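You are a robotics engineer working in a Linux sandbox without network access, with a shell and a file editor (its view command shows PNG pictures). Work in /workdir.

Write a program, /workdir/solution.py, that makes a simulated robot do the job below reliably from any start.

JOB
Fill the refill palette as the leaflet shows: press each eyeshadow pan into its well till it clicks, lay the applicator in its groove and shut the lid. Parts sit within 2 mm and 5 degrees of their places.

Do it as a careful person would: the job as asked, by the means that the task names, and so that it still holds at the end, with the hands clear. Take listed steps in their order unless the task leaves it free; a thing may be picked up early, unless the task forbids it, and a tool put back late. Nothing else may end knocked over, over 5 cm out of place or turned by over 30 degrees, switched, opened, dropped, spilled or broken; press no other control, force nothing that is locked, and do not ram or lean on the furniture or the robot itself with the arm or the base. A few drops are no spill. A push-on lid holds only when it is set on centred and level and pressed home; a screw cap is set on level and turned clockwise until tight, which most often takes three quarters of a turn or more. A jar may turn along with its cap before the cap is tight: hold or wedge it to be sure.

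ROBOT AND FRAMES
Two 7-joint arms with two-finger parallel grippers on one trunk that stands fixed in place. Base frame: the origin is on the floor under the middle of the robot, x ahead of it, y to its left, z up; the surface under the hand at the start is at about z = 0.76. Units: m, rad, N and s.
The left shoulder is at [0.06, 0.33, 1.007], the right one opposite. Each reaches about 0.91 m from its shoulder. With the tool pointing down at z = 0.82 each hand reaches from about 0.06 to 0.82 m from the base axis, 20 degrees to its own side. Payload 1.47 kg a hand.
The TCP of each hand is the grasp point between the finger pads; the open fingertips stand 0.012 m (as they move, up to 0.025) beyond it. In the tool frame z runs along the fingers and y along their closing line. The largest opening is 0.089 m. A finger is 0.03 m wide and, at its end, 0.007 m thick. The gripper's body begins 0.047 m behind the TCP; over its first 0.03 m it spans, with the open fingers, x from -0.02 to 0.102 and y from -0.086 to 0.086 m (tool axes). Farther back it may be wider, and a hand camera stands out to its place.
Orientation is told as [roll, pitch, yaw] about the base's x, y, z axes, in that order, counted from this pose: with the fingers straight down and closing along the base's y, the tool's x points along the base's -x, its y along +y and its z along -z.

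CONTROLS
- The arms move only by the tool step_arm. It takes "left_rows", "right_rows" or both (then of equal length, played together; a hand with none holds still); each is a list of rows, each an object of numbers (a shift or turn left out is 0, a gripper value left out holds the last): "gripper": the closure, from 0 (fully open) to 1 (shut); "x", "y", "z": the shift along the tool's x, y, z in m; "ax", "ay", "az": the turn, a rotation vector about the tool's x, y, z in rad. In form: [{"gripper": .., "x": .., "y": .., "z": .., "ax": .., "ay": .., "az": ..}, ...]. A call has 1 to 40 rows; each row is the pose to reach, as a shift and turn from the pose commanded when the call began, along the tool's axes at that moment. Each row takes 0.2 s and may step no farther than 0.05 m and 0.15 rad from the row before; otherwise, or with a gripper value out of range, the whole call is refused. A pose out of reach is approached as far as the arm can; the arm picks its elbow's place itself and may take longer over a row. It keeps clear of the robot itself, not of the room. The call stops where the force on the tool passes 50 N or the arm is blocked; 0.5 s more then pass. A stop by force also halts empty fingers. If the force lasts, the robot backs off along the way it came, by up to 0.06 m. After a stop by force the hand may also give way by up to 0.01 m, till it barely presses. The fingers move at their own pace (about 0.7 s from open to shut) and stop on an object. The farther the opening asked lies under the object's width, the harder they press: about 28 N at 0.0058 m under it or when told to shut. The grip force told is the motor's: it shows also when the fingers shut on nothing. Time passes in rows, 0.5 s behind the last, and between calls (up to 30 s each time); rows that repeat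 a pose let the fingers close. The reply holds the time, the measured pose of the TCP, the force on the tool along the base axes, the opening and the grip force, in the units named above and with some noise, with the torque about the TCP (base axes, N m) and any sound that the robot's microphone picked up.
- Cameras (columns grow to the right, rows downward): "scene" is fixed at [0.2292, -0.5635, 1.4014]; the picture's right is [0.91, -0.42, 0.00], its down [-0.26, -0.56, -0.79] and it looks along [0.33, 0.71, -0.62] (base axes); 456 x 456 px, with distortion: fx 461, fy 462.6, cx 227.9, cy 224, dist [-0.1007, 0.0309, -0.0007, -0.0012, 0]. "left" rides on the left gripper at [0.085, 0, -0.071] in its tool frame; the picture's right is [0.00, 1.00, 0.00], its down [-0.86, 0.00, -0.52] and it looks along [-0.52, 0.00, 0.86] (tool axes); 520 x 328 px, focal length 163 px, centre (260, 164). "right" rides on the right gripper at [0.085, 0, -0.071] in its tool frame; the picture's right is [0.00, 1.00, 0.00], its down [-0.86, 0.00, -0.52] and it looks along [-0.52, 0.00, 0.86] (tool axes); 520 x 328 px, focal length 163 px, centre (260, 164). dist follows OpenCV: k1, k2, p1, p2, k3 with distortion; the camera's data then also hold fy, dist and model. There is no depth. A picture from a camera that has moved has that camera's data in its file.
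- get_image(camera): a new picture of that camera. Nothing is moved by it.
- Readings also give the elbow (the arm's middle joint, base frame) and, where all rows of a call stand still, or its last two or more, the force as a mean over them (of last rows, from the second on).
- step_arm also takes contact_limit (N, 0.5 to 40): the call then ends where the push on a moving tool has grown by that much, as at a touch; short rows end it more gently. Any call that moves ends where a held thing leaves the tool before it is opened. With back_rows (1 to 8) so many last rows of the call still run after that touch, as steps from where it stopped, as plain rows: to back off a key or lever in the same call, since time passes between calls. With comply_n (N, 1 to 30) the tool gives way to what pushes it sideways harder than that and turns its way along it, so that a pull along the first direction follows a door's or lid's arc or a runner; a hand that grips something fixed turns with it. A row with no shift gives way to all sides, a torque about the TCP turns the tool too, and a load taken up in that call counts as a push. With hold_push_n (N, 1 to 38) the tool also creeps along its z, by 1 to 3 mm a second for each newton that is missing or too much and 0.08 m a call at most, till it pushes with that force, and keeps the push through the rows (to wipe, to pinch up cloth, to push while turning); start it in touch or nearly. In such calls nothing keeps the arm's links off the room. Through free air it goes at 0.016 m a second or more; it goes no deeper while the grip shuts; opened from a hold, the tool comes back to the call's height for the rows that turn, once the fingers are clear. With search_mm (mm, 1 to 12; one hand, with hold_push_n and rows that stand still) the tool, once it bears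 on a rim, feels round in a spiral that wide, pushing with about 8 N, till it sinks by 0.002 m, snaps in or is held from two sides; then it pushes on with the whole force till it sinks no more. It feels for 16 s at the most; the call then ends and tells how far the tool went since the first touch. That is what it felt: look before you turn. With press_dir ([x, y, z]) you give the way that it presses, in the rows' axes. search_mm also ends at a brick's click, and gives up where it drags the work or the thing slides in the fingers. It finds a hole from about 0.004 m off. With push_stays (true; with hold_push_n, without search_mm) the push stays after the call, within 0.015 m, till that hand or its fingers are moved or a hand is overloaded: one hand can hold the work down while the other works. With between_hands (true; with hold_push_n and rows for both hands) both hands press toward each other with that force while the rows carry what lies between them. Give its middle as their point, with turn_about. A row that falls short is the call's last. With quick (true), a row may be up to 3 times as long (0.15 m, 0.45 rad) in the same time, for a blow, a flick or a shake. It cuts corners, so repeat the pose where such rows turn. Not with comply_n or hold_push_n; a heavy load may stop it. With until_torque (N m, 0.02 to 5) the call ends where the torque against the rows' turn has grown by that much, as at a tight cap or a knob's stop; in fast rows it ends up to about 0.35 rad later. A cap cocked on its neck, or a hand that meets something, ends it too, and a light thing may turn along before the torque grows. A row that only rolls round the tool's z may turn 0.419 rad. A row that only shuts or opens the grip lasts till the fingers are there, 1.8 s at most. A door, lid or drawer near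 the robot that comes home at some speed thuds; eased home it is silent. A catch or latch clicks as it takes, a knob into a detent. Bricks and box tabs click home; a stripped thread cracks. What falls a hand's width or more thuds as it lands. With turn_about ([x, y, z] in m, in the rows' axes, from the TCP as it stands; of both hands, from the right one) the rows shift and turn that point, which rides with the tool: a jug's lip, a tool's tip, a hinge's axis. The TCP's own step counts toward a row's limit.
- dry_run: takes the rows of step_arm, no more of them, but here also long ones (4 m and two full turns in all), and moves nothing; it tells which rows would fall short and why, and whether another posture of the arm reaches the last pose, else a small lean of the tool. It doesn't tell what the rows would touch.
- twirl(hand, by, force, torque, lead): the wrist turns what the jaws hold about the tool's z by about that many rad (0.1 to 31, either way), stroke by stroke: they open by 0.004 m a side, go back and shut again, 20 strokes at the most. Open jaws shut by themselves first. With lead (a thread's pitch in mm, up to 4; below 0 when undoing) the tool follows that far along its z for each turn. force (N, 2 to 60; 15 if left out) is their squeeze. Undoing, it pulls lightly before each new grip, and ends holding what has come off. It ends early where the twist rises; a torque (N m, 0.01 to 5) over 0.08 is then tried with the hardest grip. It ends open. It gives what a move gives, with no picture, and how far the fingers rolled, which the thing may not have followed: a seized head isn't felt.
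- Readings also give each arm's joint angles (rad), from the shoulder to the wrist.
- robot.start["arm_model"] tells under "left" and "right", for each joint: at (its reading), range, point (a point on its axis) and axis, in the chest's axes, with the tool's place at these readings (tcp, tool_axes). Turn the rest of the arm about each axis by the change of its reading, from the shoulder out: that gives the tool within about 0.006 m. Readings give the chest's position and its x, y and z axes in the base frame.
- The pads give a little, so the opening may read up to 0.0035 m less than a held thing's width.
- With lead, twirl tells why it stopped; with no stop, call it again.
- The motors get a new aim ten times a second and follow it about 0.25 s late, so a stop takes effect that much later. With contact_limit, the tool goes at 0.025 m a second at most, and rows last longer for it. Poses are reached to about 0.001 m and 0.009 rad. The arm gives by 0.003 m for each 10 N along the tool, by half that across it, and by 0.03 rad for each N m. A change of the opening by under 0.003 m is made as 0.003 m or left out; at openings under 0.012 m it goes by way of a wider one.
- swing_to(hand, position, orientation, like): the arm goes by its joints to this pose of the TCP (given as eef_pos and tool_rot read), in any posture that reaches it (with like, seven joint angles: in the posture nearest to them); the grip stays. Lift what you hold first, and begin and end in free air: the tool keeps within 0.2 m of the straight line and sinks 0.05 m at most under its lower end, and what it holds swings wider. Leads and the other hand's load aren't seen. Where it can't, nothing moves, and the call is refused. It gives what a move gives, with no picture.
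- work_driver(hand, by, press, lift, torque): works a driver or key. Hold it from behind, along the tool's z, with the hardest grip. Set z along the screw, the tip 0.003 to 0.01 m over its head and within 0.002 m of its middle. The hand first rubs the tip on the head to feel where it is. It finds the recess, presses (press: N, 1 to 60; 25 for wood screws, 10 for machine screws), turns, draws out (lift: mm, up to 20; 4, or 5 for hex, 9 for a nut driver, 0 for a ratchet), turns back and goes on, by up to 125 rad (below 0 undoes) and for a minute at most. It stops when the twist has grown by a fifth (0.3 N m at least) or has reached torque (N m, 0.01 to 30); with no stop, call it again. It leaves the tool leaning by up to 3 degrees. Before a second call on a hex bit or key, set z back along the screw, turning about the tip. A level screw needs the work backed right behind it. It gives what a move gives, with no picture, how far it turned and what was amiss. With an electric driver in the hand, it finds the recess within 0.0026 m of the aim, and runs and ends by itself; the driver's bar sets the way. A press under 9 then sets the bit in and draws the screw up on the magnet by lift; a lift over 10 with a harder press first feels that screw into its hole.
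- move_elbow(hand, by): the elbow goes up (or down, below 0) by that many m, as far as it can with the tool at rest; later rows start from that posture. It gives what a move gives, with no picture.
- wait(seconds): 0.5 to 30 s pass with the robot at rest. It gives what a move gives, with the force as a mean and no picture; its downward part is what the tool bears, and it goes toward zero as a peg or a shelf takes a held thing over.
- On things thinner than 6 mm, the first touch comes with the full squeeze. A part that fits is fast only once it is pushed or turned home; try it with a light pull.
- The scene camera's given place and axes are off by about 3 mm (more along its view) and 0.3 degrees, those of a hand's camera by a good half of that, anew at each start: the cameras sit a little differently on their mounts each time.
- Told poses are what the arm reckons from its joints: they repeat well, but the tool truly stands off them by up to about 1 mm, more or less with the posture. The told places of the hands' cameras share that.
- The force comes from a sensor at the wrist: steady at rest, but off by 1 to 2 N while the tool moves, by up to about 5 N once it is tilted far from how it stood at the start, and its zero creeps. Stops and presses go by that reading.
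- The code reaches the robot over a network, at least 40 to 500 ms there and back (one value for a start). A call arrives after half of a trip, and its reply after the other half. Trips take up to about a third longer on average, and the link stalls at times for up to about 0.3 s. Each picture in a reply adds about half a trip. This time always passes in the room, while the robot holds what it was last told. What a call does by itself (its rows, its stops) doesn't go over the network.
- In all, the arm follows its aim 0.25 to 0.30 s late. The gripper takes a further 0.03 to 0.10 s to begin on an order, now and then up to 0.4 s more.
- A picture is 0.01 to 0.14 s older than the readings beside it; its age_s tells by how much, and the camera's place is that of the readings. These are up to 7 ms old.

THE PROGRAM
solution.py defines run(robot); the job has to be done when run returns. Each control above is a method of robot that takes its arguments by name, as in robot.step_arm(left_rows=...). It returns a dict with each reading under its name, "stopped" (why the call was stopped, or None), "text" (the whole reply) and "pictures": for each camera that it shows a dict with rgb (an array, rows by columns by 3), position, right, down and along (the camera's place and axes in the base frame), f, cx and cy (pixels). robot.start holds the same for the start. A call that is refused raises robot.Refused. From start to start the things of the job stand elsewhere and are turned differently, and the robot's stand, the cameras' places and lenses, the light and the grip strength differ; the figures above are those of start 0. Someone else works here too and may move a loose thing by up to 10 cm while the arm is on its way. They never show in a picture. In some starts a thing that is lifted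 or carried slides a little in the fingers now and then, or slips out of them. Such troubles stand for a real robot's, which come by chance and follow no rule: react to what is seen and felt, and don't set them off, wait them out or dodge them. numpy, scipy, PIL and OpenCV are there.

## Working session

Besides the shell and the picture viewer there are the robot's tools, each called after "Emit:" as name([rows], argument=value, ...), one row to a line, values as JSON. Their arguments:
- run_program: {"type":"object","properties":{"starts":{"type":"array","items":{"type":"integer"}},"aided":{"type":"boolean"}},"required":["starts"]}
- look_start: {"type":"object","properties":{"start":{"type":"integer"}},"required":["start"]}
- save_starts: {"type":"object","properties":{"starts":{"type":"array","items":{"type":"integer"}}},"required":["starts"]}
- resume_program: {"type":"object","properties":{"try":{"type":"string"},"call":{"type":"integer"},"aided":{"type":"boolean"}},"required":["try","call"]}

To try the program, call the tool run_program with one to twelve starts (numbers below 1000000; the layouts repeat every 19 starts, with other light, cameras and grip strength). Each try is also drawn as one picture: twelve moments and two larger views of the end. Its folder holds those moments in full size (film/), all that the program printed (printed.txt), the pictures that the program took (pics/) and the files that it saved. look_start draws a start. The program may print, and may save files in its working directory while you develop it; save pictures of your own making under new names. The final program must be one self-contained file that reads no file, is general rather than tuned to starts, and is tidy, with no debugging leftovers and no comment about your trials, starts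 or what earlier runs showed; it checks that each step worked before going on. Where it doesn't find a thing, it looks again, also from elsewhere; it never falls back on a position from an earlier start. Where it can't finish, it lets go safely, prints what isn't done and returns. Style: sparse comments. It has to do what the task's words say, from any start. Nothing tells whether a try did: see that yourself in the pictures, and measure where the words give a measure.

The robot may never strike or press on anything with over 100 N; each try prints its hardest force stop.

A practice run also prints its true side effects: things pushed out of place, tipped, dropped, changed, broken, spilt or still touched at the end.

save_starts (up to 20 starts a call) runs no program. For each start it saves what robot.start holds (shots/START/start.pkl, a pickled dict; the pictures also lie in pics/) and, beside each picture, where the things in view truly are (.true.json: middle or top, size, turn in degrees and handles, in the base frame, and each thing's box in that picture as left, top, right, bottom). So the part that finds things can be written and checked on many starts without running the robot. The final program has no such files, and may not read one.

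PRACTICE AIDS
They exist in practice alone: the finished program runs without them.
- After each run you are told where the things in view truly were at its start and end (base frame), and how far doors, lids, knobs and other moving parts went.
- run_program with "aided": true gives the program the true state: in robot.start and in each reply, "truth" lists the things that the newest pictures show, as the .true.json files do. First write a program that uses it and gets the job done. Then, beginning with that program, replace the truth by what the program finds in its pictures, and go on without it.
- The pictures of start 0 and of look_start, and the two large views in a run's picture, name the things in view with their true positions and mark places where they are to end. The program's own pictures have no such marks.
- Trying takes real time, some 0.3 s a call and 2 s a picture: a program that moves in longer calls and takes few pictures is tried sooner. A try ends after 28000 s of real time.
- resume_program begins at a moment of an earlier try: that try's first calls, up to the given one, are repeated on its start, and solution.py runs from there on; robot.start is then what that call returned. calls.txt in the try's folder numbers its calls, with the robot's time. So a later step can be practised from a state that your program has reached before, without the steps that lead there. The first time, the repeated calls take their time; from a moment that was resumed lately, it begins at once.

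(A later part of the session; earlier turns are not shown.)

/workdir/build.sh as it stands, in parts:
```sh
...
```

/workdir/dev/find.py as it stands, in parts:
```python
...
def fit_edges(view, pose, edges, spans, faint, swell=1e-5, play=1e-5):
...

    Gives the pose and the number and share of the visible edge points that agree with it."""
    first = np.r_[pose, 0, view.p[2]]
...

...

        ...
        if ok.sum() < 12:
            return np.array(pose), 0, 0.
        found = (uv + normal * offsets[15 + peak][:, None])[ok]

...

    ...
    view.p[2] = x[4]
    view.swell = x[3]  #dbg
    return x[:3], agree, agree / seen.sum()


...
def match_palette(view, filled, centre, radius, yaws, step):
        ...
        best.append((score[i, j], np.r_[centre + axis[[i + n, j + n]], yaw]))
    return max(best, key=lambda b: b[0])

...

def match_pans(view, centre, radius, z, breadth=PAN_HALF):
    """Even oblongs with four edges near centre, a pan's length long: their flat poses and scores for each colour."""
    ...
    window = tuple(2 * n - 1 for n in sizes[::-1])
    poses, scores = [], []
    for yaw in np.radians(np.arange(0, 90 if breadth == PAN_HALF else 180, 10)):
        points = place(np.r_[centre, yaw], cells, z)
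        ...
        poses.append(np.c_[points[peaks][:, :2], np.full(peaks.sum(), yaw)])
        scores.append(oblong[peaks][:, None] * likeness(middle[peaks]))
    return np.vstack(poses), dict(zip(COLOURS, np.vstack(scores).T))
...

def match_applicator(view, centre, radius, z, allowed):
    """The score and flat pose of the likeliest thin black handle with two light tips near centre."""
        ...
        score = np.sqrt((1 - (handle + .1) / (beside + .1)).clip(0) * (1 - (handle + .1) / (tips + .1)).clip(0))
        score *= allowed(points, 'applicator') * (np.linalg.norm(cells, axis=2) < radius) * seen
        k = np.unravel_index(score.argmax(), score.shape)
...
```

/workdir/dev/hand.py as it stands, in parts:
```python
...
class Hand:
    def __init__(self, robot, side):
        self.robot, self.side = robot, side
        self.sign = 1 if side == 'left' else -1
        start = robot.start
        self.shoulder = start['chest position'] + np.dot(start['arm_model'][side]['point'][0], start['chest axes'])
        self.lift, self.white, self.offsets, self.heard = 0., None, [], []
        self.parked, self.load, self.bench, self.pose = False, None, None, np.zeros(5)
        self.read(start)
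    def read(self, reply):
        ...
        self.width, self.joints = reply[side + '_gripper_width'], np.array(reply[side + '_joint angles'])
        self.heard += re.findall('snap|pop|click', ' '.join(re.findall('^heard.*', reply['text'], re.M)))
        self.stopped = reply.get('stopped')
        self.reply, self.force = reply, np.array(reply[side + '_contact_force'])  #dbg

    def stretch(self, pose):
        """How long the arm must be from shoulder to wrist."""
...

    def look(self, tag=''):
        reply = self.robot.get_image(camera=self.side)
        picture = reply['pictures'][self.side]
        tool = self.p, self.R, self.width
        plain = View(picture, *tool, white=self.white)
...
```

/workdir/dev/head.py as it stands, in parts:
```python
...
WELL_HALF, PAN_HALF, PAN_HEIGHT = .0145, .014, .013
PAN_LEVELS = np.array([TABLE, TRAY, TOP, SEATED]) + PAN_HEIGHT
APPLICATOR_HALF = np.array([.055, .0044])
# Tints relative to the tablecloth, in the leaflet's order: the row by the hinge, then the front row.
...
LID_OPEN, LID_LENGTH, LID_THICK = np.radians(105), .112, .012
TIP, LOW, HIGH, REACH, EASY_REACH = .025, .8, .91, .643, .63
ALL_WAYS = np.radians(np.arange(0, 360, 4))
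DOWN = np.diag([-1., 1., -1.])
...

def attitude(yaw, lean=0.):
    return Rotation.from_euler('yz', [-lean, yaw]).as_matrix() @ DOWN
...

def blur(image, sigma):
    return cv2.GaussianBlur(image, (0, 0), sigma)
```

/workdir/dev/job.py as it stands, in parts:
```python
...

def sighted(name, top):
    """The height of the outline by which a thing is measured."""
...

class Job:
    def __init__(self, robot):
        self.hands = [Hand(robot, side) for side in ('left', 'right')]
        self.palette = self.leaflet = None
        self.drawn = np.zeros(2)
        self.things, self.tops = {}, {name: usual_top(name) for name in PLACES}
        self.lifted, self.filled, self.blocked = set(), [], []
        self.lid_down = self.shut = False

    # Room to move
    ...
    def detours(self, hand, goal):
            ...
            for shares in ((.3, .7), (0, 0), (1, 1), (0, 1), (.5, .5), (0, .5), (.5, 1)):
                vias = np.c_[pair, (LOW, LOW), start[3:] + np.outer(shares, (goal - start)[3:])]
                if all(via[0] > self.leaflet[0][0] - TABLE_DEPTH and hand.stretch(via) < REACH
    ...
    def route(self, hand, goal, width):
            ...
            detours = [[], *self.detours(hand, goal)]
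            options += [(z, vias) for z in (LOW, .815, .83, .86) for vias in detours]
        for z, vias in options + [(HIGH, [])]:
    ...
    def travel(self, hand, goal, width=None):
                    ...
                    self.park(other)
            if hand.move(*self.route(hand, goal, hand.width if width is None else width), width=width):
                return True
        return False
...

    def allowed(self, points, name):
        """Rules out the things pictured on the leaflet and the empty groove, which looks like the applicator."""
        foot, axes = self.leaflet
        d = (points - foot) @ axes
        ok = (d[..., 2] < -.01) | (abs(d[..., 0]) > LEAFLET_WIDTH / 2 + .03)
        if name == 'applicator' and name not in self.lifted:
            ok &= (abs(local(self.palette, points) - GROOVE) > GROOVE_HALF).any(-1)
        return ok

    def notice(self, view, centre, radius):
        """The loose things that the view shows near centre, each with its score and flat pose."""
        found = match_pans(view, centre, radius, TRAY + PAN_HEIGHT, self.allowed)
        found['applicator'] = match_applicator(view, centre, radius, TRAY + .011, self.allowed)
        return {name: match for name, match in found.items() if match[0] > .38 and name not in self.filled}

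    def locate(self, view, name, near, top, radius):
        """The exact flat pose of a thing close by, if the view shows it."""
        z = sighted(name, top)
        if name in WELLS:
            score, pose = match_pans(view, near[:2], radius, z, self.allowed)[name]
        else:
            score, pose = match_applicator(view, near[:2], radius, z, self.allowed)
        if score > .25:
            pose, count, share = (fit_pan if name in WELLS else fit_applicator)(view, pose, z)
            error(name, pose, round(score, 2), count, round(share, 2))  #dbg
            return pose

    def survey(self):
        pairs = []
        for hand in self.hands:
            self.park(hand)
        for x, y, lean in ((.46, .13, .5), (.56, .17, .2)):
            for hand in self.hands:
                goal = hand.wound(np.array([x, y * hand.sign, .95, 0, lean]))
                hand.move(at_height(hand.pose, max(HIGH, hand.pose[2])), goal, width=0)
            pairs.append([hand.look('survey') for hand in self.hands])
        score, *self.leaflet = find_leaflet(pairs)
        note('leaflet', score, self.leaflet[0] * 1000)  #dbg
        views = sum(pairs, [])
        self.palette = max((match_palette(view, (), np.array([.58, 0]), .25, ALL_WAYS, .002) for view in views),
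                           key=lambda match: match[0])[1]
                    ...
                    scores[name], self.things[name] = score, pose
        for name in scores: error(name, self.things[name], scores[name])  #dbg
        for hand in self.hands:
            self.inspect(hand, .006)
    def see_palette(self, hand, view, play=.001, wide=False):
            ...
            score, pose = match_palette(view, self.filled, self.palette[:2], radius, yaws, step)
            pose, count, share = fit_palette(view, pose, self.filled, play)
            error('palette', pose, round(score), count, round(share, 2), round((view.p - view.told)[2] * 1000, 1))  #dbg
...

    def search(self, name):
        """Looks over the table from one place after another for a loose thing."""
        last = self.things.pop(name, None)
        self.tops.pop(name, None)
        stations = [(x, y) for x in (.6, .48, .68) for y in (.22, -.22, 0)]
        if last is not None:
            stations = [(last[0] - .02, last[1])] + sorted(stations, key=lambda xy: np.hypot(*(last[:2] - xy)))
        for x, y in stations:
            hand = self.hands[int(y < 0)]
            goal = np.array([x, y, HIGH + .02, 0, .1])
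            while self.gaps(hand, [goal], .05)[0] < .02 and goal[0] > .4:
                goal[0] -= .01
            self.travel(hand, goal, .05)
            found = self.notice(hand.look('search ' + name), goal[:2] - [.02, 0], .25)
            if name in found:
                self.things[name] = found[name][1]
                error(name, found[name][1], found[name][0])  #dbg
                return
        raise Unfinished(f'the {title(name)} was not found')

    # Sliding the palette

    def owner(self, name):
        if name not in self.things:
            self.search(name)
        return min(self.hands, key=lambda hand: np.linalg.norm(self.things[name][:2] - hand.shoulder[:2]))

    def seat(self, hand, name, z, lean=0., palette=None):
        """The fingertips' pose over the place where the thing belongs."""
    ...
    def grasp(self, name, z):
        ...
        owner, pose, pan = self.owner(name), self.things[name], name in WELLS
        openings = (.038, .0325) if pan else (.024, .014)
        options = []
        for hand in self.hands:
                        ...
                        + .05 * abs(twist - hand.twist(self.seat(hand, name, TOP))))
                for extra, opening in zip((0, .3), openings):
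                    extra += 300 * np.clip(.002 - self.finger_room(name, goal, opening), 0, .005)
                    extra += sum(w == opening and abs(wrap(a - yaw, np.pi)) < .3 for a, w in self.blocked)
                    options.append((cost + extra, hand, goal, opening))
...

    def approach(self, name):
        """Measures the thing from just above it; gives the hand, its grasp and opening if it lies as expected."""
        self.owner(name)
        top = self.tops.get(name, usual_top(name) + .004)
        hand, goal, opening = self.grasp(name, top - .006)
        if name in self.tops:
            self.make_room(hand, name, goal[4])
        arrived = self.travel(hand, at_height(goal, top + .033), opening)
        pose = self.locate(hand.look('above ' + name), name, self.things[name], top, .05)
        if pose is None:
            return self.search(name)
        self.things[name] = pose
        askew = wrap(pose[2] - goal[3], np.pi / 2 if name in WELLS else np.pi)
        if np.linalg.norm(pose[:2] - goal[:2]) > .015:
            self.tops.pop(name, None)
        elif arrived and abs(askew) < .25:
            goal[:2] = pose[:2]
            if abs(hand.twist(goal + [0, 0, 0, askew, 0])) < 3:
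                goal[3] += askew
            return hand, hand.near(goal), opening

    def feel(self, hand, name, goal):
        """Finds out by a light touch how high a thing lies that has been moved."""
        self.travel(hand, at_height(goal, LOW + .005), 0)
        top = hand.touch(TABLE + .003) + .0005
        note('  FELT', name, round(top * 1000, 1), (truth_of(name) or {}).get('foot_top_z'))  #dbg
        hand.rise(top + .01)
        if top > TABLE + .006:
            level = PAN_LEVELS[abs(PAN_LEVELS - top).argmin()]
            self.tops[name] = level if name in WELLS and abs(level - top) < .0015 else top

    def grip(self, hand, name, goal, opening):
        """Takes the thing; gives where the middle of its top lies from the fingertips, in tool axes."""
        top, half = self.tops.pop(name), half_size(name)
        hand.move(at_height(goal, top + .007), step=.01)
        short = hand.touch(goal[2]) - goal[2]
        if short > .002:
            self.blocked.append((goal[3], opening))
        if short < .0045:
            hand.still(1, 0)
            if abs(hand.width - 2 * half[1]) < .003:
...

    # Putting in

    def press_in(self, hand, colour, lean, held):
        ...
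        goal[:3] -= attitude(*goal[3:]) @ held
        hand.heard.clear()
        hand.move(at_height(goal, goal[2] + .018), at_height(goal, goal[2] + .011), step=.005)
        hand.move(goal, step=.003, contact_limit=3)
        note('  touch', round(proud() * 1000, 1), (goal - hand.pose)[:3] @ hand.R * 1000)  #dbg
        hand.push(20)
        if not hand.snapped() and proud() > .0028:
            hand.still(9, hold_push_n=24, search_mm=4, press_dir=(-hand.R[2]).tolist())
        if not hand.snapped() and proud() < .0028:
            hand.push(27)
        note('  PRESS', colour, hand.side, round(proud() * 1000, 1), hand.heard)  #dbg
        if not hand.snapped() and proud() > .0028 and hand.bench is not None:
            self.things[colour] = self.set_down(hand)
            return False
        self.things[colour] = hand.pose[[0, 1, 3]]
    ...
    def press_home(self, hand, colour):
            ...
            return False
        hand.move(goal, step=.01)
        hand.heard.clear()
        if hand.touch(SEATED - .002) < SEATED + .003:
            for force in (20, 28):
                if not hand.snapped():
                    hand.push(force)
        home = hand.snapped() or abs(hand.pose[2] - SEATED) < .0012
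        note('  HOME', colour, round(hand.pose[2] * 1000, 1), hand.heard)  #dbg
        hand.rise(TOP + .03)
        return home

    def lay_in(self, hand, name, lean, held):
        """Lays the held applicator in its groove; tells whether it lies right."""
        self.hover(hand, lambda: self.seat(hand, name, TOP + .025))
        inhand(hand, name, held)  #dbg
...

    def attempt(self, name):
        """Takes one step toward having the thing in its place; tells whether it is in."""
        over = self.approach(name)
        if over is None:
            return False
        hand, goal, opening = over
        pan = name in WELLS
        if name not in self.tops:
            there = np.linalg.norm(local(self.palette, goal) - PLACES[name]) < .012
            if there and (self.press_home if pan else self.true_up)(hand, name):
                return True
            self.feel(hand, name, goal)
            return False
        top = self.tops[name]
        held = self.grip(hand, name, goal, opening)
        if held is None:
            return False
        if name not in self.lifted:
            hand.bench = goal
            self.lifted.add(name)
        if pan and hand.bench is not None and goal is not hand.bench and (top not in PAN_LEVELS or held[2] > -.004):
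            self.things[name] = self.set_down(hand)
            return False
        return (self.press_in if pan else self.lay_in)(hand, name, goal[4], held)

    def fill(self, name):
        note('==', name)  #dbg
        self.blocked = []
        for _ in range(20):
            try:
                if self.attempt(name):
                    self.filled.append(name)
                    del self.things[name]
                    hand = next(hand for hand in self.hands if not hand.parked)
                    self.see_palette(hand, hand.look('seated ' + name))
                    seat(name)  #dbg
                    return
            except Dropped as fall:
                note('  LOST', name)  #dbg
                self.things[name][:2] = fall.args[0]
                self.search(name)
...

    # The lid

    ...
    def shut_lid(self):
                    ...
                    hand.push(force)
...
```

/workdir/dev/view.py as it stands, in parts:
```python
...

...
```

View /workdir/v/a.png

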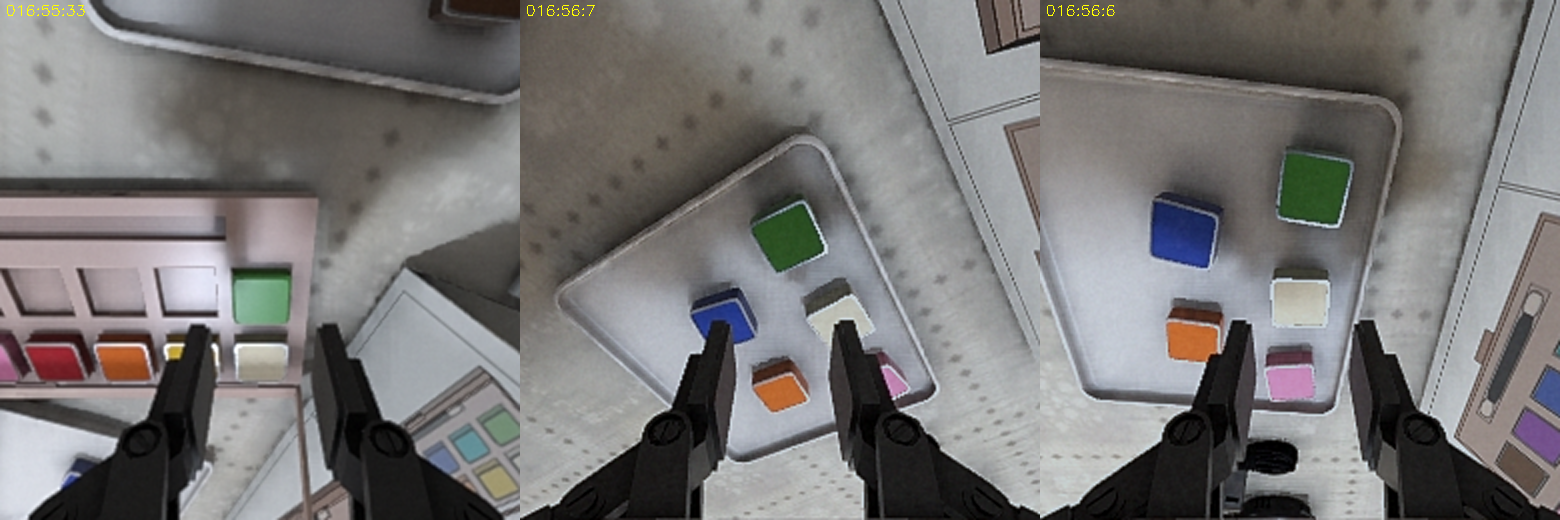

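```bash
cd /workdir && python - <<'E'
import sys; sys.path.insert(0,'dev')
from data import *
G=load('head','view','find','hand')
globals().update({k:v for k,v in G.items() if not k.startswith('__') and k not in('log',)})
L=log('016',55)
for k in range(26,36):
    tag,r=L[k]; t=tru(r).get('green eyeshadow pan')
    if not t: print(k,tag); continue
    v=mk(G,r); z=t['foot_top_z'][1]
    tint=v.warp(v.rgb,place(np.r_[t['centre'][:2],0],lattice(*[np.linspace(-.007,.007,8)]*2),z))[0].mean((0,1))
    poses,sc=match_pans(v,np.array(t['centre'][:2]),.03,z); i=sc['green'].argmax()
    p,n,sh=fit_pan(v,poses[i],z)
    print(k,tag,t['centre'],t['foot_top_z'],t['tilt'],tint.round(2),likeness(tint).round(2)[5],sc['green'].max().round(2),n,sh,round(getattr(v,'swell',0)*1000,2))
E
grep -n -A14 "LOST green" runs/016_start55/trace.txt | cut -c1-200 | head -5; grep -B6 -A3 "PRESS green" runs/016_start55/trace.txt | cut -c1-220
```

```text
26 above green [0.608, -0.086, 0.77] [0.764, 0.777] 0 [0.34 0.68 0.31] 0.96 0.84 76 1.0 0.05
27 gripped green [0.606, -0.086, 0.771] [0.764, 0.777] 0 [0.22 0.44 0.21] 0.91 0.32 38 1.0 0.07
28 search green [0.393, -0.157, 0.766] [0.76, 0.773] 180 [0.51 0.88 0.53] 0.6 0.53 76 1.0 0.99
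29 above green [0.393, -0.157, 0.766] [0.76, 0.773] 180 [0.36 0.65 0.34] 0.9 0.42 76 1.0 0.9
30 above green
31 gripped green [0.393, -0.157, 0.767] [0.76, 0.773] 180 [0.17 0.29 0.17] 0.57 0.16 22 0.5116279069767442 -1.67
32 hover [0.615, 0.098, 0.793] [0.786, 0.8] 180 [0.46 0.63 0.51] 0.0 0.0 22 0.3283582089552239 1.22
33 above green [0.615, 0.097, 0.772] [0.766, 0.779] 180 [0.81 1.13 0.91] 0.02 0.02 67 0.881578947368421 0.96
34 search green [0.615, 0.097, 0.772] [0.766, 0.779] 180 [0.43 0.85 0.42] 1.0 0.88 76 1.0 0.91
35 above green [0.615, 0.097, 0.772] [0.766, 0.779] 180 [0.8 1.1 0.9] 0.02 0.01 58 0.7631578947368421 0.37
171:  LOST green
172-    r t217.6 n26 [ 437.8 -148.3  921.2] y-113.2 l3.1 j[ 0.7 -0.1 -0.3]-0.65 f[-0.5 -0.2 -0.1] w49.6  
173-    r t221.7 n17 [ 429.8 -148.9  930.6] y-0.0 l5.6 j[ 0.9 -0.3 -0.4]-2.52 f[-0.5 -0.2  0.2] w49.6  
174-  look 28 search green side 1.5
175-  TRUTH green eyeshadow pan [0.606, -0.086, 0.771] -> [0.393, -0.157, 0.766] -33.0 180 
  INHAND green [-0.2  0.2  1.9] tilt 180
    r t247.4 n5 [614.8  96.3 783.5] y-67.9 l0.2 j[ 0.7  1.  -0. ]-1.31 f[-0.4 -0.1 -0.1] w27.9  
    r t249.2 n5 [615.1  96.7 774.3] y-67.9 l0.1 j[ 0.7  1.  -0. ]-1.31 f[-0.2 -0.1  2.5] w27.9 {'contact_limit': 3} 
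  touch 1.6 [ 0.4 -0.1  1.6]
    r t251.7 n16 [614.8  96.5 774.2] y-67.9 l0.0 j[ 0.7  1.  -0. ]-1.31 f[-1.  -1.   1.7] w27.9 {'contact_limit': 20} stopped in row 10 (right hand): the force on the tool changed by as much as was asked; the commanded p
    r t255.2 n16 [614.7  96.7 773.1] y-67.9 l-0.2 j[ 0.7  1.  -0. ]-1.30 f[-0.6 -0.4  0. ] w27.9 {'contact_limit': 27} stopped in row 14 (right hand): the force on the tool changed by as much as was asked; the commanded 
  PRESS green right 0.4 []
    r t256.7 n3 [614.3  96.5 773.6] y-67.9 l-0.0 j[ 0.7  1.  -0. ]-1.30 f[-0.5 -0.2  0.1] w30.9  
    r t258.3 n4 [614.3  96.5 801. ] y-67.9 l0.1 j[ 0.7  1.  -0. ]-1.30 f[-0.5 -0.3 -0.1] w31.3  
    r t263.2 n20 [ 377.9 -420.2  948.6] y-154.1 l-0.2 j[ 0.2 -0.5 -0.4]-0.53 f[-0.1 -0.4  0.1] w30.9  
```

```bash
cd /workdir && cp -r dev dev_bak3 && python - <<'E'
import re
def sub(path, pairs):
    s=open(path).read()
    for a,b in pairs:
        assert s.count(a)==1,(path,s.count(a),a)
        s=s.replace(a,b)
    open(path,'w').write(s)
def cut(s,a,b):
    i=s.index(a); j=s.index(b,i); return s[i:j]

sub('dev/head.py',[
("PAN_LEVELS = np.array([TABLE, TRAY, TOP, SEATED]) + PAN_HEIGHT\n","PAN_LEVELS = np.array([TABLE, TRAY]) + PAN_HEIGHT\n"),
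("TIP, LOW, HIGH, REACH, EASY_REACH = .025, .8, .91, .643, .63\n",
 "TIP, LOW, CLEAR, HIGH, REACH, EASY_REACH = .025, .8, .815, .91, .643, .63\n"
 "STROKE = .35, -1.\n"
 "# Without the steel rim of its face, a pan's colour reaches out farther than this.\n"
 "RIMLESS = .0006\n"),
("def attitude(","def apart(points, xy):\n    return np.linalg.norm(np.asarray(points)[..., :2] - xy[:2], axis=-1)\n\n\ndef attitude("),
])
sub('dev/find.py',[
("    Gives the pose and the number and share of the visible edge points that agree with it.\"\"\"",
 "    Gives the pose, the number and share of the visible edge points that agree with it, and the swelling.\"\"\""),
("return np.array(pose), 0, 0.\n","return np.array(pose), 0, 0., 0.\n"),
("    view.swell = x[3]  #dbg\n    return x[:3], agree, agree / seen.sum()\n","    return x[:3], agree, agree / seen.sum(), x[3]\n"),
("def match_pans(view, centre, radius, z, breadth=PAN_HALF):","def match_pans(view, centre, radius, z, breadth=PAN_HALF, any_colour=0.):"),
("    poses, scores = [], []\n","    poses, scores = [np.r_[centre, 0]], [np.zeros(len(COLOURS))]\n"),
("* likeness(middle[peaks]))","* (likeness(middle[peaks]) + any_colour))"),
("def match_applicator(view, centre, radius, z, allowed):","def match_applicator(view, centre, radius, z, weigh):"),
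("score *= allowed(points, 'applicator')","score *= weigh(points, 'applicator')"),
])
sub('dev/hand.py',[
("    def __init__(self, robot, side):\n        self.robot, self.side = robot, side\n","    def __init__(self, robot, side, heard):\n        self.robot, self.side, self.heard = robot, side, heard\n"),
("self.lift, self.white, self.offsets, self.heard = 0., None, [], []","self.lift, self.white, self.offsets = 0., None, []"),
("self.parked, self.load, self.bench, self.pose = False, None, None, np.zeros(5)","self.parked, self.load, self.pose = False, None, np.zeros(5)"),
("        self.heard += re.findall('snap|pop|click', ' '.join(re.findall('^heard.*', reply['text'], re.M)))\n        self.stopped = reply.get('stopped')\n",
 "        self.stopped = reply.get('stopped')\n        self.listen(reply)\n"),
("    def stretch(self, pose):","    def listen(self, reply):\n        self.heard += re.findall('snap|pop|click', ' '.join(re.findall('^heard.*', reply['text'], re.M)))\n\n    def stretch(self, pose):"),
("        picture = reply['pictures'][self.side]\n","        self.listen(reply)\n        picture = reply['pictures'][self.side]\n"),
])
s=open('dev/job.py').read()
sub('dev/job.py',[
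("        self.hands = [Hand(robot, side) for side in ('left', 'right')]\n","        self.heard = []\n        self.hands = [Hand(robot, side, self.heard) for side in ('left', 'right')]\n"),
("        self.lifted, self.filled, self.blocked = set(), [], []\n        self.lid_down = self.shut = False\n",
 "        self.lifted, self.filled, self.blocked, self.duds = set(), [], [], []\n        self.rimless = None\n        self.lid_down = False\n"),
("vias = np.c_[pair, (LOW, LOW), start[3:]","vias = np.c_[pair, [max(LOW, min(start[2], goal[2]))] * 2, start[3:]"),
("for z in (LOW, .815, .83, .86)","for z in (LOW, CLEAR, .83, .86)"),
("            if hand.move(*self.route(hand, goal, hand.width if width is None else width), width=width):\n",
 "            way = self.route(hand, goal, hand.width if width is None else width)\n"
 "            if hand.move(*way, width=width, step=.04 if hand.load is None else .022):\n"),
(cut(s,"    def allowed(self","    def survey("),'''    def allowed(self, points, name):
        """Rules out the things pictured on the leaflet and the empty groove, which looks like the applicator."""
        foot, axes = self.leaflet
        d = (place(np.zeros(3), points[..., :2], SEATED) - foot) @ axes
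        ok = (d[..., 2] < -.01) | (abs(d[..., 0]) > LEAFLET_WIDTH / 2 + .03)
        if name == 'applicator' and name not in self.lifted:
            ok &= (abs(local(self.palette, points) - GROOVE) > GROOVE_HALF).any(-1)
        return ok

    def likely(self, points, name):
        """Favours places near where the thing last was, and not those where it was sought in vain."""
        weight = self.allowed(points, name) * .5 ** sum(apart(points, xy) < .02 for xy in self.duds)
        return weight / (1 + (apart(points, self.things[name]) / .25) ** 2) if name in self.things else weight

    def notice(self, view, centre, radius):
        """For each thing, the score and flat pose of its best match near centre."""
        poses, scores = match_pans(view, centre, radius, TRAY + PAN_HEIGHT)
        found = {'applicator': match_applicator(view, centre, radius, TRAY + .011, self.likely)}
        for colour, score in scores.items():
            score = score * self.likely(poses, colour)
            found[colour] = score.max(), poses[score.argmax()]
        return found

    def locate(self, view, name, near, top, radius):
        """The exact flat pose of a thing close by, if the view shows it."""
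        if name in WELLS:
            poses, scores = match_pans(view, near[:2], radius, top)
            scores = scores[name] * self.allowed(poses, name)
            fits = [(scores[k], fit_pan(view, poses[k], top)) for k in np.argsort(-scores)[:8]]
            score, pose = best_of((score * share ** 3, pose) for score, (pose, _, share, _) in fits)
        else:
            axis = top - APPLICATOR_HALF[1]
            score, pose = match_applicator(view, near[:2], radius, axis, self.allowed)
            pose = fit_applicator(view, pose, axis)[0]
        error(name, pose, round(score, 2))  #dbg
        return pose if score > .23 else None

'''),
(cut(s,"def sighted(","class Job"),""),
(cut(s,"        self.palette = max((match_palette","        for name in scores: error"),'''        self.palette = best_of(match_palette(view, (), np.array([.58, 0]), .25, ALL_WAYS, .002) for view in views)[1]
        found = [self.notice(view, np.array([.6, 1.2 * view.p[1]]), .28) for view in views]
        for name in PLACES:
            score, pose = best_of(matches[name] for matches in found)
            if score > .38:
                self.things[name] = pose
                error(name, pose, score)  #dbg
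'''),
("        for name in scores: error(name, self.things[name], scores[name])  #dbg\n",""),
("pose, count, share = fit_palette(","pose, count, share, _ = fit_palette("),
(cut(s,"    def search(self","    # Sliding the palette"),'''    def search(self, name):
        """Looks over the table from one place after another for a loose thing."""
        self.tops.pop(name, None)
        stations = [(x, y) for x in (.6, .48, .68) for y in (.22, -.22, 0)]
        if name in self.things:
            last = self.things[name]
            stations = [(last[0] - .02, last[1])] + sorted(stations, key=lambda xy: apart(xy, last))
        found = []
        for x, y in stations:
            hand = self.hands[int(y < 0)]
            goal = np.array([x, y, HIGH + .02, 0, .1])
            while self.gaps(hand, [goal], .05)[0] < .02 and goal[0] > .4:
                goal[0] -= .01
            self.travel(hand, goal, .05)
            found.append(self.notice(hand.look('search ' + name), goal[:2] - [.02, 0], .25)[name])
            score, pose = best_of(found)
            if score > max(.42 - .04 * len(found), .1):
                self.things[name] = pose
                error(name, pose, score)  #dbg
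                return
        raise Unfinished(f'the {title(name)} was not found')

    def seek_elsewhere(self, name):
        note('  DUD', name)  #dbg
        self.duds.append(self.things[name][:2])
        self.search(name)

'''),
("        openings = (.038, .0325) if pan else (.024, .014)\n","        openings = [.046] * (name not in self.tops) + [.038, .0325] if pan else [.024, .014]\n"),
("                for extra, opening in zip((0, .3), openings):\n","                for extra, opening in zip((0, .3, .6), openings):\n"),
("extra += sum(w == opening and abs(wrap(a - yaw, np.pi)) < .3 for a, w in self.blocked)","extra += sum(w in (opening, None) and abs(wrap(a - yaw)) < .3 for a, w in self.blocked)"),
(cut(s,"    def approach(self","    # Putting in"),'''    def approach(self, name):
        """Measures the thing from just above it; gives the hand, its grasp and opening if it lies as expected."""
        top = self.tops.get(name, usual_top(name) + .004)
        hand, goal, opening = self.grasp(name, top - .006)
        if name in self.tops:
            self.make_room(hand, name, goal[4])
        arrived = self.travel(hand, at_height(goal, top + .033), opening)
        pose = self.locate(hand.look('above ' + name), name, self.things[name], top, .05)
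        if pose is None or not arrived:
            self.blocked.append((goal[3], None))
        if pose is None:
            return self.seek_elsewhere(name)
        self.things[name] = pose
        askew = wrap(pose[2] - goal[3], np.pi / 2 if name in WELLS else np.pi)
        if apart(pose, goal) > .015:
            self.tops.pop(name, None)
        elif arrived and abs(askew) < .25:
            goal[:2] = pose[:2]
            if abs(hand.twist(goal + [0, 0, 0, askew, 0])) < 3:
                goal[3] += askew
            return hand, hand.near(goal), opening

    def grip(self, hand, name, goal, opening, top):
        """Takes the thing; gives where the middle of its top lies from the fingertips, in tool axes."""
        half, measured = half_size(name), self.tops.pop(name, None)
        hand.move(at_height(goal, top + .007), step=.01)
        short = hand.touch(goal[2]) - goal[2]
        if short < .0045:
            hand.still(1, 0)
            if -.003 < hand.width - 2 * half[1] < (.003 if measured else .013):
                hand.look('gripped ' + name)  #dbg
                held = (np.r_[self.things[name][:2], top] - hand.pose[:3]) @ hand.R * [1, 0, 1]
                note('  HELD', name, held * 1000)  #dbg
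                hand.load = held + block(np.zeros(3), 0, half, TIP, TIP + min(2 * half[1], PAN_HEIGHT))
                self.lifted.add(name)
                self.heard.clear()
                return held
            hand.still(3, opening)
        note('  MISSED', name, round(short * 1000, 1))  #dbg
        self.blocked += [(goal[3], opening), (goal[3] + np.pi, opening)]
        hand.rise(top + .02)

    # Things that have been moved or have fallen

    def feel(self, hand, name, goal):
        """How high the thing lies, by a light touch; None if nothing of the kind is there."""
        self.travel(hand, at_height(goal, CLEAR + .005), 0)
        top = hand.touch(TABLE + .003) + .0005
        note('  FELT', name, round(top * 1000, 1), (truth_of(name) or {}).get('foot_top_z'))  #dbg
        hand.rise(top + .01)
        floor = TOP if (abs(local(self.palette, goal)) < PALETTE).all() else TRAY
        return top if floor + .004 < top < CLEAR else self.seek_elsewhere(name)

    def overlook(self, name):
        """A view from straight above the thing."""
        hand, xy = self.owner(name), self.things[name][:2]
        inward = hand.shoulder[:2] - xy
        yaws = np.arctan2(inward[1], inward[0]) + np.array([0, .7, -.7, 1.4, -1.4, 2.1, -2.1])
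        goals = [np.r_[place(np.r_[xy, yaw], (.0586, 0), z), yaw, -.25] for z in (.83, .87, HIGH) for yaw in yaws]
        gaps = [self.gaps(hand, between([goal, at_height(goal, HIGH)], .02), .05).min() for goal in goals]
        costs = [max(.015 - gap, 0) + max(hand.stretch(goal) - REACH, 0) for goal, gap in zip(goals, gaps)]
        self.travel(hand, goals[np.argmin(costs)], .05)
        return hand.look('over ' + name)

    def examine(self, colour):
        """Finds out how a pan lies and, unless that is flat and face up, sets it down anew; tells whether it is in."""
        view, near = self.overlook(colour), self.things[colour]
        matches = []
        for breadth in (PAN_HALF, .0105, .0065):
            poses, scores = match_pans(view, near[:2], .024, SEATED, breadth, any_colour=.2)
            matches.append((scores[colour].max(), poses[scores[colour].argmax()], breadth))
        score, pose, breadth = best_of(matches)
        error(colour, pose, 'OVER', [round(m[0], 2) for m in matches])  #dbg
        if score < .1:
            return self.seek_elsewhere(colour)
        self.things[colour] = pose
        if breadth < PAN_HALF:
            self.blocked += [(pose[2] + np.pi / 2, None), (pose[2] - np.pi / 2, None)]
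        if apart(local(self.palette, pose), WELLS[colour]) < .007 and self.press_home(self.owner(colour), colour):
            return True
        hand, goal, _ = self.grasp(colour, TOP)
        top = self.feel(hand, colour, goal)
        if top is None:
            return False
        flat = top < PAN_LEVELS[-1] + .0012
        if flat:
            top = PAN_LEVELS[abs(PAN_LEVELS - top).argmin()]
            _, _, share, swell = fit_pan(view, pose, top)
            note('  RIM', colour, round(swell * 1000, 2), round(share, 2), (truth_of(colour) or {}).get('tilt'))  #dbg
            if self.rimless is None or swell < self.rimless:
                self.tops[colour] = top
                return False
        hand, goal, opening = self.grasp(colour, top - .006 if flat else max(top - .008, TOP + .0015))
        self.travel(hand, at_height(goal, top + .02), opening)
        if self.grip(hand, colour, hand.near(goal), opening, top) is not None:
            self.rimless = swell + .00015 if flat else self.rimless or RIMLESS
            self.set_down(hand, colour, inverted=flat)
        return False

    def bare_spot(self, hand):
        """A pose over the bare table in front of the trays, with room to tip the hand."""
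        def trouble(pose):
            ends = [np.r_[pose[:2], TOP, pose[3], lean] for lean in STROKE]
            room = box_distance(local(self.palette, pose), -PALETTE, PALETTE)
            return (max(.08 - room, 0) + max(.025 - self.gaps(hand, ends, .04).min(), 0)
                    + sum(max(abs(hand.stretch(end) - .38) - .24, 0) + (abs(hand.twist(end)) > 2.7) for end in ends))

        return min((np.array([self.leaflet[0][0] - x, y * hand.sign, CLEAR, yaw * hand.sign, 0]) for x in (.33, .36, .3)
                    for y in (.2, .15, .25, .1, .3) for yaw in np.radians((90, 45, 225))), key=trouble)

    def set_down(self, hand, name, inverted=False):
        """Puts the load on the bare table; a pan that is inverted or stands on its side is then tipped over."""
        hand.rise(CLEAR)
        self.travel(hand, self.bare_spot(hand))
        upright = hand.touch(TABLE + .003) > TABLE + .016 and name in WELLS
        note('  SETDOWN', round(hand.pose[2] * 1000, 1), inverted, upright)  #dbg
        hand.let_go()
        self.things[name], self.blocked, self.duds = hand.pose[[0, 1, 3]], [], []
        for height in (.008, .016) if inverted else (.016,) if upright else ():
            hand.tip_over(TABLE + height)
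        hand.rise(CLEAR)

'''),
(cut(s,"        hand.heard.clear()\n        hand.move(at_height(goal, goal[2] + .018)","        hand.move(goal, step=.003"),"        hand.move(at_height(goal, goal[2] + .018), at_height(goal, goal[2] + .011), step=.005)\n"),
("        if not hand.snapped() and proud() > .0028 and hand.bench is not None:\n            self.things[colour] = self.set_down(hand)\n","        if not hand.snapped() and proud() > .0028:\n            self.set_down(hand, colour)\n"),
(cut(s,"        hand.move(goal, step=.01)\n        hand.heard.clear()","    def lay_in"),'''        hand.move(goal, step=.01)
        if hand.touch(SEATED - .002) < SEATED + .003:
            for force in (20, 28):
                if not hand.snapped():
                    hand.push(force)
        down = abs(hand.pose[2] - SEATED) < .0012
        note('  HOME', colour, round(hand.pose[2] * 1000, 1), hand.heard)  #dbg
        hand.rise(TOP + .03)
        if down and not hand.snapped() and self.rimless is not None:
            # A fallen pan that goes down without a click lies face down.
            self.rimless = -np.inf
        return hand.snapped() or down and self.rimless is None

'''),
(cut(s,"    def attempt(self","    # The lid"),'''    def attempt(self, name):
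        """Takes one step toward having the thing in its place; tells whether it is in."""
        if name not in self.things:
            self.search(name)
        if name in WELLS and name not in self.tops:
            return self.examine(name)
        over = self.approach(name)
        if over is None:
            return False
        hand, goal, opening = over
        if name not in self.tops:
            if apart(local(self.palette, goal), GROOVE) < .012 and self.true_up(hand, name):
                return True
            top = self.feel(hand, name, goal)
            if top is not None:
                self.tops[name] = top
            return False
        held = self.grip(hand, name, goal, opening, self.tops[name])
        if held is None:
            return False
        if name not in WELLS:
            return self.lay_in(hand, name, held)
        if held[2] < -.004:
            return self.press_in(hand, name, goal[4], held)
        self.set_down(hand, name)
        return False

    def fill(self, name):
        note('==', name)  #dbg
        self.blocked, self.duds, self.rimless = [], [], None
        for _ in range(25):
            try:
                if self.attempt(name):
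                    self.filled.append(name)
                    del self.things[name]
                    hand = next(hand for hand in self.hands if not hand.parked)
                    self.see_palette(hand, hand.look('seated ' + name))
                    seat(name)  #dbg
                    return
            except Dropped as fall:
                note('  LOST', name)  #dbg
                self.things[name] = np.r_[fall.args[0], 0]
                self.blocked, self.duds, self.rimless = [], [], RIMLESS
                self.search(name)
        raise Unfinished(f'the {title(name)} could not be put in')

'''),
("def lay_in(self, hand, name, lean, held):","def lay_in(self, hand, name, held):"),
("            self.shut = self.lid_down and","            shut = self.lid_down and"),
("            if self.shut:\n","            if shut:\n"),
("                    hand.bench = hand.pose if hand.bench is None else hand.bench\n                    self.set_down(hand)\n","                    self.set_down(hand, next(name for name in PLACES if name not in self.filled))\n"),
])
sub('dev/head.py',[("def blur(","def best_of(matches):\n    return max(matches, key=lambda match: match[0])\n\n\ndef blur(")])
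s=open('dev/find.py').read(); s=s.replace("return max(best, key=lambda b: b[0])","return best_of(best)"); open('dev/find.py','w').write(s)
sub('dev/view.py',[("""    best = max((match(x, yaw) for x in np.arange(.55, 1, .008) for yaw in (-.1, -.05, 0, .05, .1)),
               key=lambda m: m[0])
    best = max((match(best[1] + dx, best[2] + da) for dx in np.arange(-2, 3) * .003 for da in (-.02, 0, .02)),
               key=lambda m: m[0])
""","""    best = best_of(match(x, yaw) for x in np.arange(.55, 1, .008) for yaw in (-.1, -.05, 0, .05, .1))
    best = best_of(match(best[1] + dx, best[2] + da) for dx in np.arange(-2, 3) * .003 for da in (-.02, 0, .02))
""")])
sub('dev/hand.py',[("    def look(self, tag=''):",'''    def tip_over(self, z):
        """Takes the pan between the open fingers at height z, and stands it on its next side."""
        start, end = (np.r_[self.pose[:2], LOW, self.pose[3], lean] for lean in STROKE)
        self.rise(LOW)
        self.move(start, width=.04)
        self.touch(z)
        self.still(1, 0)
        if abs(self.width - 2 * PAN_HALF) < .003:
            self.move(at_height(start, z + .015), at_height(end, z + .02), step=.01)
            self.touch(TABLE + .01)
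        self.look('tipped')  #dbg
        self.let_go()

    def look(self, tag=''):''')])
E
sh build.sh && grep -n "bench\|self.shut\|sighted" solution.py; grep -n "heard" runs/016_start45/trace.txt | head -3 | cut -c1-400
```

```text
1194:        self.shut_lid()
73:    r t112.1 n16 [488.2 -88.6 773.1] y-242.2 l0.2 j[ 1.3  0.5 -0.8]1.26 f[-0.9 -0.5  1.2] w27.9 {'contact_limit': 20} heard: snap | stopped in row 7 (right hand): the force on the tool changed by as much as was asked; the commanded pose now lies on the row's line, as far along as the tool got
99:    l t145.7 n16 [520.4 -69.7 772.6] y-242.2 l-0.3 j[0.6 0.7 0.2]0.28 f[ 0.1 -0.3 -1.2] w27.9 {'contact_limit': 20} heard: snap | stopped in row 10 (left hand): the force on the tool changed by as much as was asked; the commanded pose now lies on the row's line, as far along as the tool got
124:    r t175.4 n16 [551.4 -53.8 774. ] y-241.7 l0.5 j[ 0.5  0.5 -0. ]1.57 f[0.4 0.4 0.3] w27.9 {'contact_limit': 20} heard: snap | stopped in row 10 (right hand): the force on the tool changed by as much as was asked; the commanded pose now lies on the row's line, as far along as the tool got
```

```bash
cd /workdir && python - <<'E'
s=open('dev/job.py').read()
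a="        self.blocked, self.duds, self.rimless = [], [], None\n"
assert a in s
s=s.replace(a,a+"        self.heard.clear()\n")
open('dev/job.py','w').write(s)
E
cat > dev/x3.py <<'E'


KINDS = ['flip', 'side', 'edge', 'wells', 'fling', 'blind', 'rim', 'wells', 'fling', 'flip']
_press, _lay, _fill_done = Job.press_in, Job.lay_in, set()
def mishap(self, hand, name):
    if name in _fill_done: return
    _fill_done.add(name)
    seed = int(abs(hand.robot.start['left_eef_pos'][0]) * 1e4)
    rng = np.random.default_rng(seed + len(_fill_done))
    kind = KINDS[(seed + len(_fill_done)) % len(KINDS)] if name in WELLS else ['edge', 'wells', 'fling', 'rim'][seed % 4]
    note('  MISHAP', kind)
    if kind in ('flip', 'side', 'blind'):
        self.set_down(hand, name, kind != 'side')
        if kind == 'side': hand.tip_over(TABLE + .008); hand.rise(CLEAR)
        if kind == 'blind':
            self.rimless = np.inf
            return True
    else:
        goal = self.seat(hand, name, LOW)
        if kind == 'edge': goal[:2] = place(self.palette, (rng.uniform(-.08, .08), -.056 - rng.uniform(.001, .012)), 0)[:2]
        if kind == 'wells': goal[:2] = place(self.palette, (rng.uniform(-.08, .08), rng.uniform(-.04, .03)), 0)[:2]
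        if kind in ('rim', 'fling'):
            t = TRUE[hand.side + ' refill tray']
            goal = hand.pose.copy(); goal[2] = LOW if kind == 'rim' else .84
            goal[:2] = t['centre'][0] - t['size'][0] / 2 - rng.uniform(0, .012), t['centre'][1] + rng.uniform(-.05, .05)
        hand.rise(goal[2])
        self.travel(hand, goal)
        hand.load = None
        if kind == 'fling':
            way = np.linspace(goal, goal + [-.03, -.06 * hand.sign, 0, .3, -.6], 6)
            hand.play([hand.eased(p) for p in way], [0, 0, .04, .04, .04, .04])
        else: hand.let_go()
    raise Dropped(hand.pose[:2])
Job.press_in = lambda self, hand, name, *a: not mishap(self, hand, name) and _press(self, hand, name, *a)
Job.lay_in = lambda self, hand, name, *a: not mishap(self, hand, name) and _lay(self, hand, name, *a)
E
sh build.sh && cat dev/x3.py >> solution.py && python -m py_compile solution.py && python - <<'E'
import sys; sys.path.insert(0,'dev')
from util import *
print(things(0)['left refill tray'])
E
```

```text
{'name': 'left refill tray', 'centre': [0.584, 0.313, 0.765], 'size': [0.18, 0.16, 0.011], 'yaw': -72.0, 'tilt': 0, 'foot_top_z': [0.76, 0.771], 'box': [377, 152, 450, 206]}
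```

Emit:
run_program(starts=[53,55], aided=true)

```text
start 53: the program ran to its end; ended at 1165 s after 472 calls; force stops 0; side effects: none; picture: runs/018_start53/film.png
truly, at the start (base frame, m): refill palette middle [0.55, -0.056, 0.765], turned 45.0 degrees; eyeshadow applicator middle [0.544, 0.206, 0.775], turned -97.0 degrees; cream eyeshadow pan middle [0.597, -0.283, 0.77], turned -82.0 degrees; yellow eyeshadow pan middle [0.593, 0.231, 0.77], turned -86.0 degrees; orange eyeshadow pan middle [0.546, -0.317, 0.77], turned -89.0 degrees; red eyeshadow pan middle [0.65, 0.249, 0.77], turned -107.0 degrees; pink eyeshadow pan middle [0.602, -0.338, 0.77], turned -75.0 degrees; green eyeshadow pan middle [0.593, -0.228, 0.77], turned -89.0 degrees; teal eyeshadow pan middle [0.643, 0.194, 0.77], turned -100.0 degrees; blue eyeshadow pan middle [0.541, -0.257, 0.77], turned -96.0 degrees; purple eyeshadow pan middle [0.586, 0.171, 0.77], turned -107.0 degrees; brown eyeshadow pan middle [0.637, 0.14, 0.77], turned -93.0 degrees; refill palette lid middle [0.493, 0.001, 0.823], turned to 105.0 degrees (shut 0.0, open 105.0); left refill tray middle [0.596, 0.2, 0.765], turned -97.0 degrees; right refill tray middle [0.55, -0.286, 0.765], turned -86.0 degrees; stopwatch lanyard middle [0.533, -0.439, 0.763]
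truly, at the end (base frame, m): refill palette middle [0.538, -0.066, 0.765], turned 41.0 degrees; eyeshadow applicator middle [0.544, 0.206, 0.775], turned -97.0 degrees; cream eyeshadow pan middle [0.461, -0.091, 0.773], turned -138.0 degrees; yellow eyeshadow pan middle [0.489, -0.066, 0.773], turned 42.0 degrees; orange eyeshadow pan middle [0.345, -0.201, 0.774], turned 91.0 degrees; red eyeshadow pan middle [0.65, 0.249, 0.77], turned -107.0 degrees; pink eyeshadow pan middle [0.602, -0.338, 0.77], turned -75.0 degrees; green eyeshadow pan middle [0.593, -0.228, 0.77], turned -89.0 degrees; teal eyeshadow pan middle [0.643, 0.194, 0.77], turned -100.0 degrees; blue eyeshadow pan middle [0.541, -0.257, 0.77], turned -96.0 degrees; purple eyeshadow pan middle [0.586, 0.171, 0.77], turned -107.0 degrees; brown eyeshadow pan middle [0.637, 0.14, 0.77], turned -93.0 degrees; stopwatch lanyard middle [0.533, -0.439, 0.763]; stopwatch lanyard middle [0.537, -0.443, 0.762]; whistle middle [0.539, -0.466, 0.769], turned -100.0 degrees; little powder bowl middle [0.56, 0.41, 0.776], turned -90.0 degrees
truly, parts that move: refill palette lid turns from 0 (shut) to 105 (open) degrees: 105 at the start, 105 to 105 on the way, 105 at the end
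Stopped: the orange pan was not found. Not done: orange pan, red pan, pink pan, green pan, teal pan, blue pan, purple pan, brown pan, applicator, lid.

start 55: the program ran to its end; ended at 314 s after 141 calls; force stops 0; side effects: none; picture: runs/018_start55/film.png
truly, at the start (base frame, m): refill palette middle [0.55, 0.063, 0.765], turned -158.0 degrees; eyeshadow applicator middle [0.525, 0.264, 0.775], turned -76.0 degrees; cream eyeshadow pan middle [0.606, -0.141, 0.77], turned -89.0 degrees; yellow eyeshadow pan middle [0.563, 0.304, 0.77], turned -65.0 degrees; orange eyeshadow pan middle [0.55, -0.169, 0.77], turned -96.0 degrees; red eyeshadow pan middle [0.609, 0.341, 0.77], turned -86.0 degrees; pink eyeshadow pan middle [0.603, -0.196, 0.77], turned -82.0 degrees; green eyeshadow pan middle [0.608, -0.086, 0.77], turned -96.0 degrees; teal eyeshadow pan middle [0.622, 0.288, 0.77], turned -79.0 degrees; blue eyeshadow pan middle [0.553, -0.109, 0.77], turned -103.0 degrees; purple eyeshadow pan middle [0.577, 0.246, 0.77], turned -86.0 degrees; brown eyeshadow pan middle [0.636, 0.235, 0.77], turned -72.0 degrees; right refill tray middle [0.558, -0.139, 0.765], turned -93.0 degrees; stopwatch lanyard middle [0.533, -0.339, 0.763]; refill palette lid middle [0.58, -0.011, 0.823], turned to 105.0 degrees (shut 0.0, open 105.0); knotted lanyard hank middle [0.568, -0.332, 0.767], turned -98.0 degrees
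truly, at the end (base frame, m): refill palette middle [0.55, 0.063, 0.765], turned -158.0 degrees; cream eyeshadow pan middle [0.631, 0.061, 0.773], turned -159.0 degrees; yellow eyeshadow pan middle [0.348, 0.203, 0.774], turned 90.0 degrees; orange eyeshadow pan middle [0.55, -0.169, 0.77], turned -96.0 degrees; red eyeshadow pan middle [0.609, 0.341, 0.77], turned -86.0 degrees; pink eyeshadow pan middle [0.603, -0.196, 0.77], turned -82.0 degrees; green eyeshadow pan middle [0.608, -0.086, 0.77], turned -96.0 degrees; teal eyeshadow pan middle [0.622, 0.288, 0.77], turned -79.0 degrees; blue eyeshadow pan middle [0.553, -0.109, 0.77], turned -103.0 degrees; purple eyeshadow pan middle [0.577, 0.246, 0.77], turned -86.0 degrees; brown eyeshadow pan middle [0.636, 0.235, 0.77], turned -72.0 degrees; stopwatch lanyard middle [0.524, -0.41, 0.762]; stopwatch lanyard middle [0.529, -0.402, 0.763]; whistle middle [0.539, -0.366, 0.769], turned -100.0 degrees; stopwatch lanyard middle [0.533, -0.339, 0.763]; stopwatch lanyard middle [0.537, -0.343, 0.762]
truly, parts that move: refill palette lid turns from 0 (shut) to 105 (open) degrees: 105 at the start, 105 to 105 on the way, 105 at the end
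Stopped: the yellow pan was not found. Not done: yellow pan, orange pan, red pan, pink pan, green pan, teal pan, blue pan, purple pan, brown pan, applicator, lid.
```

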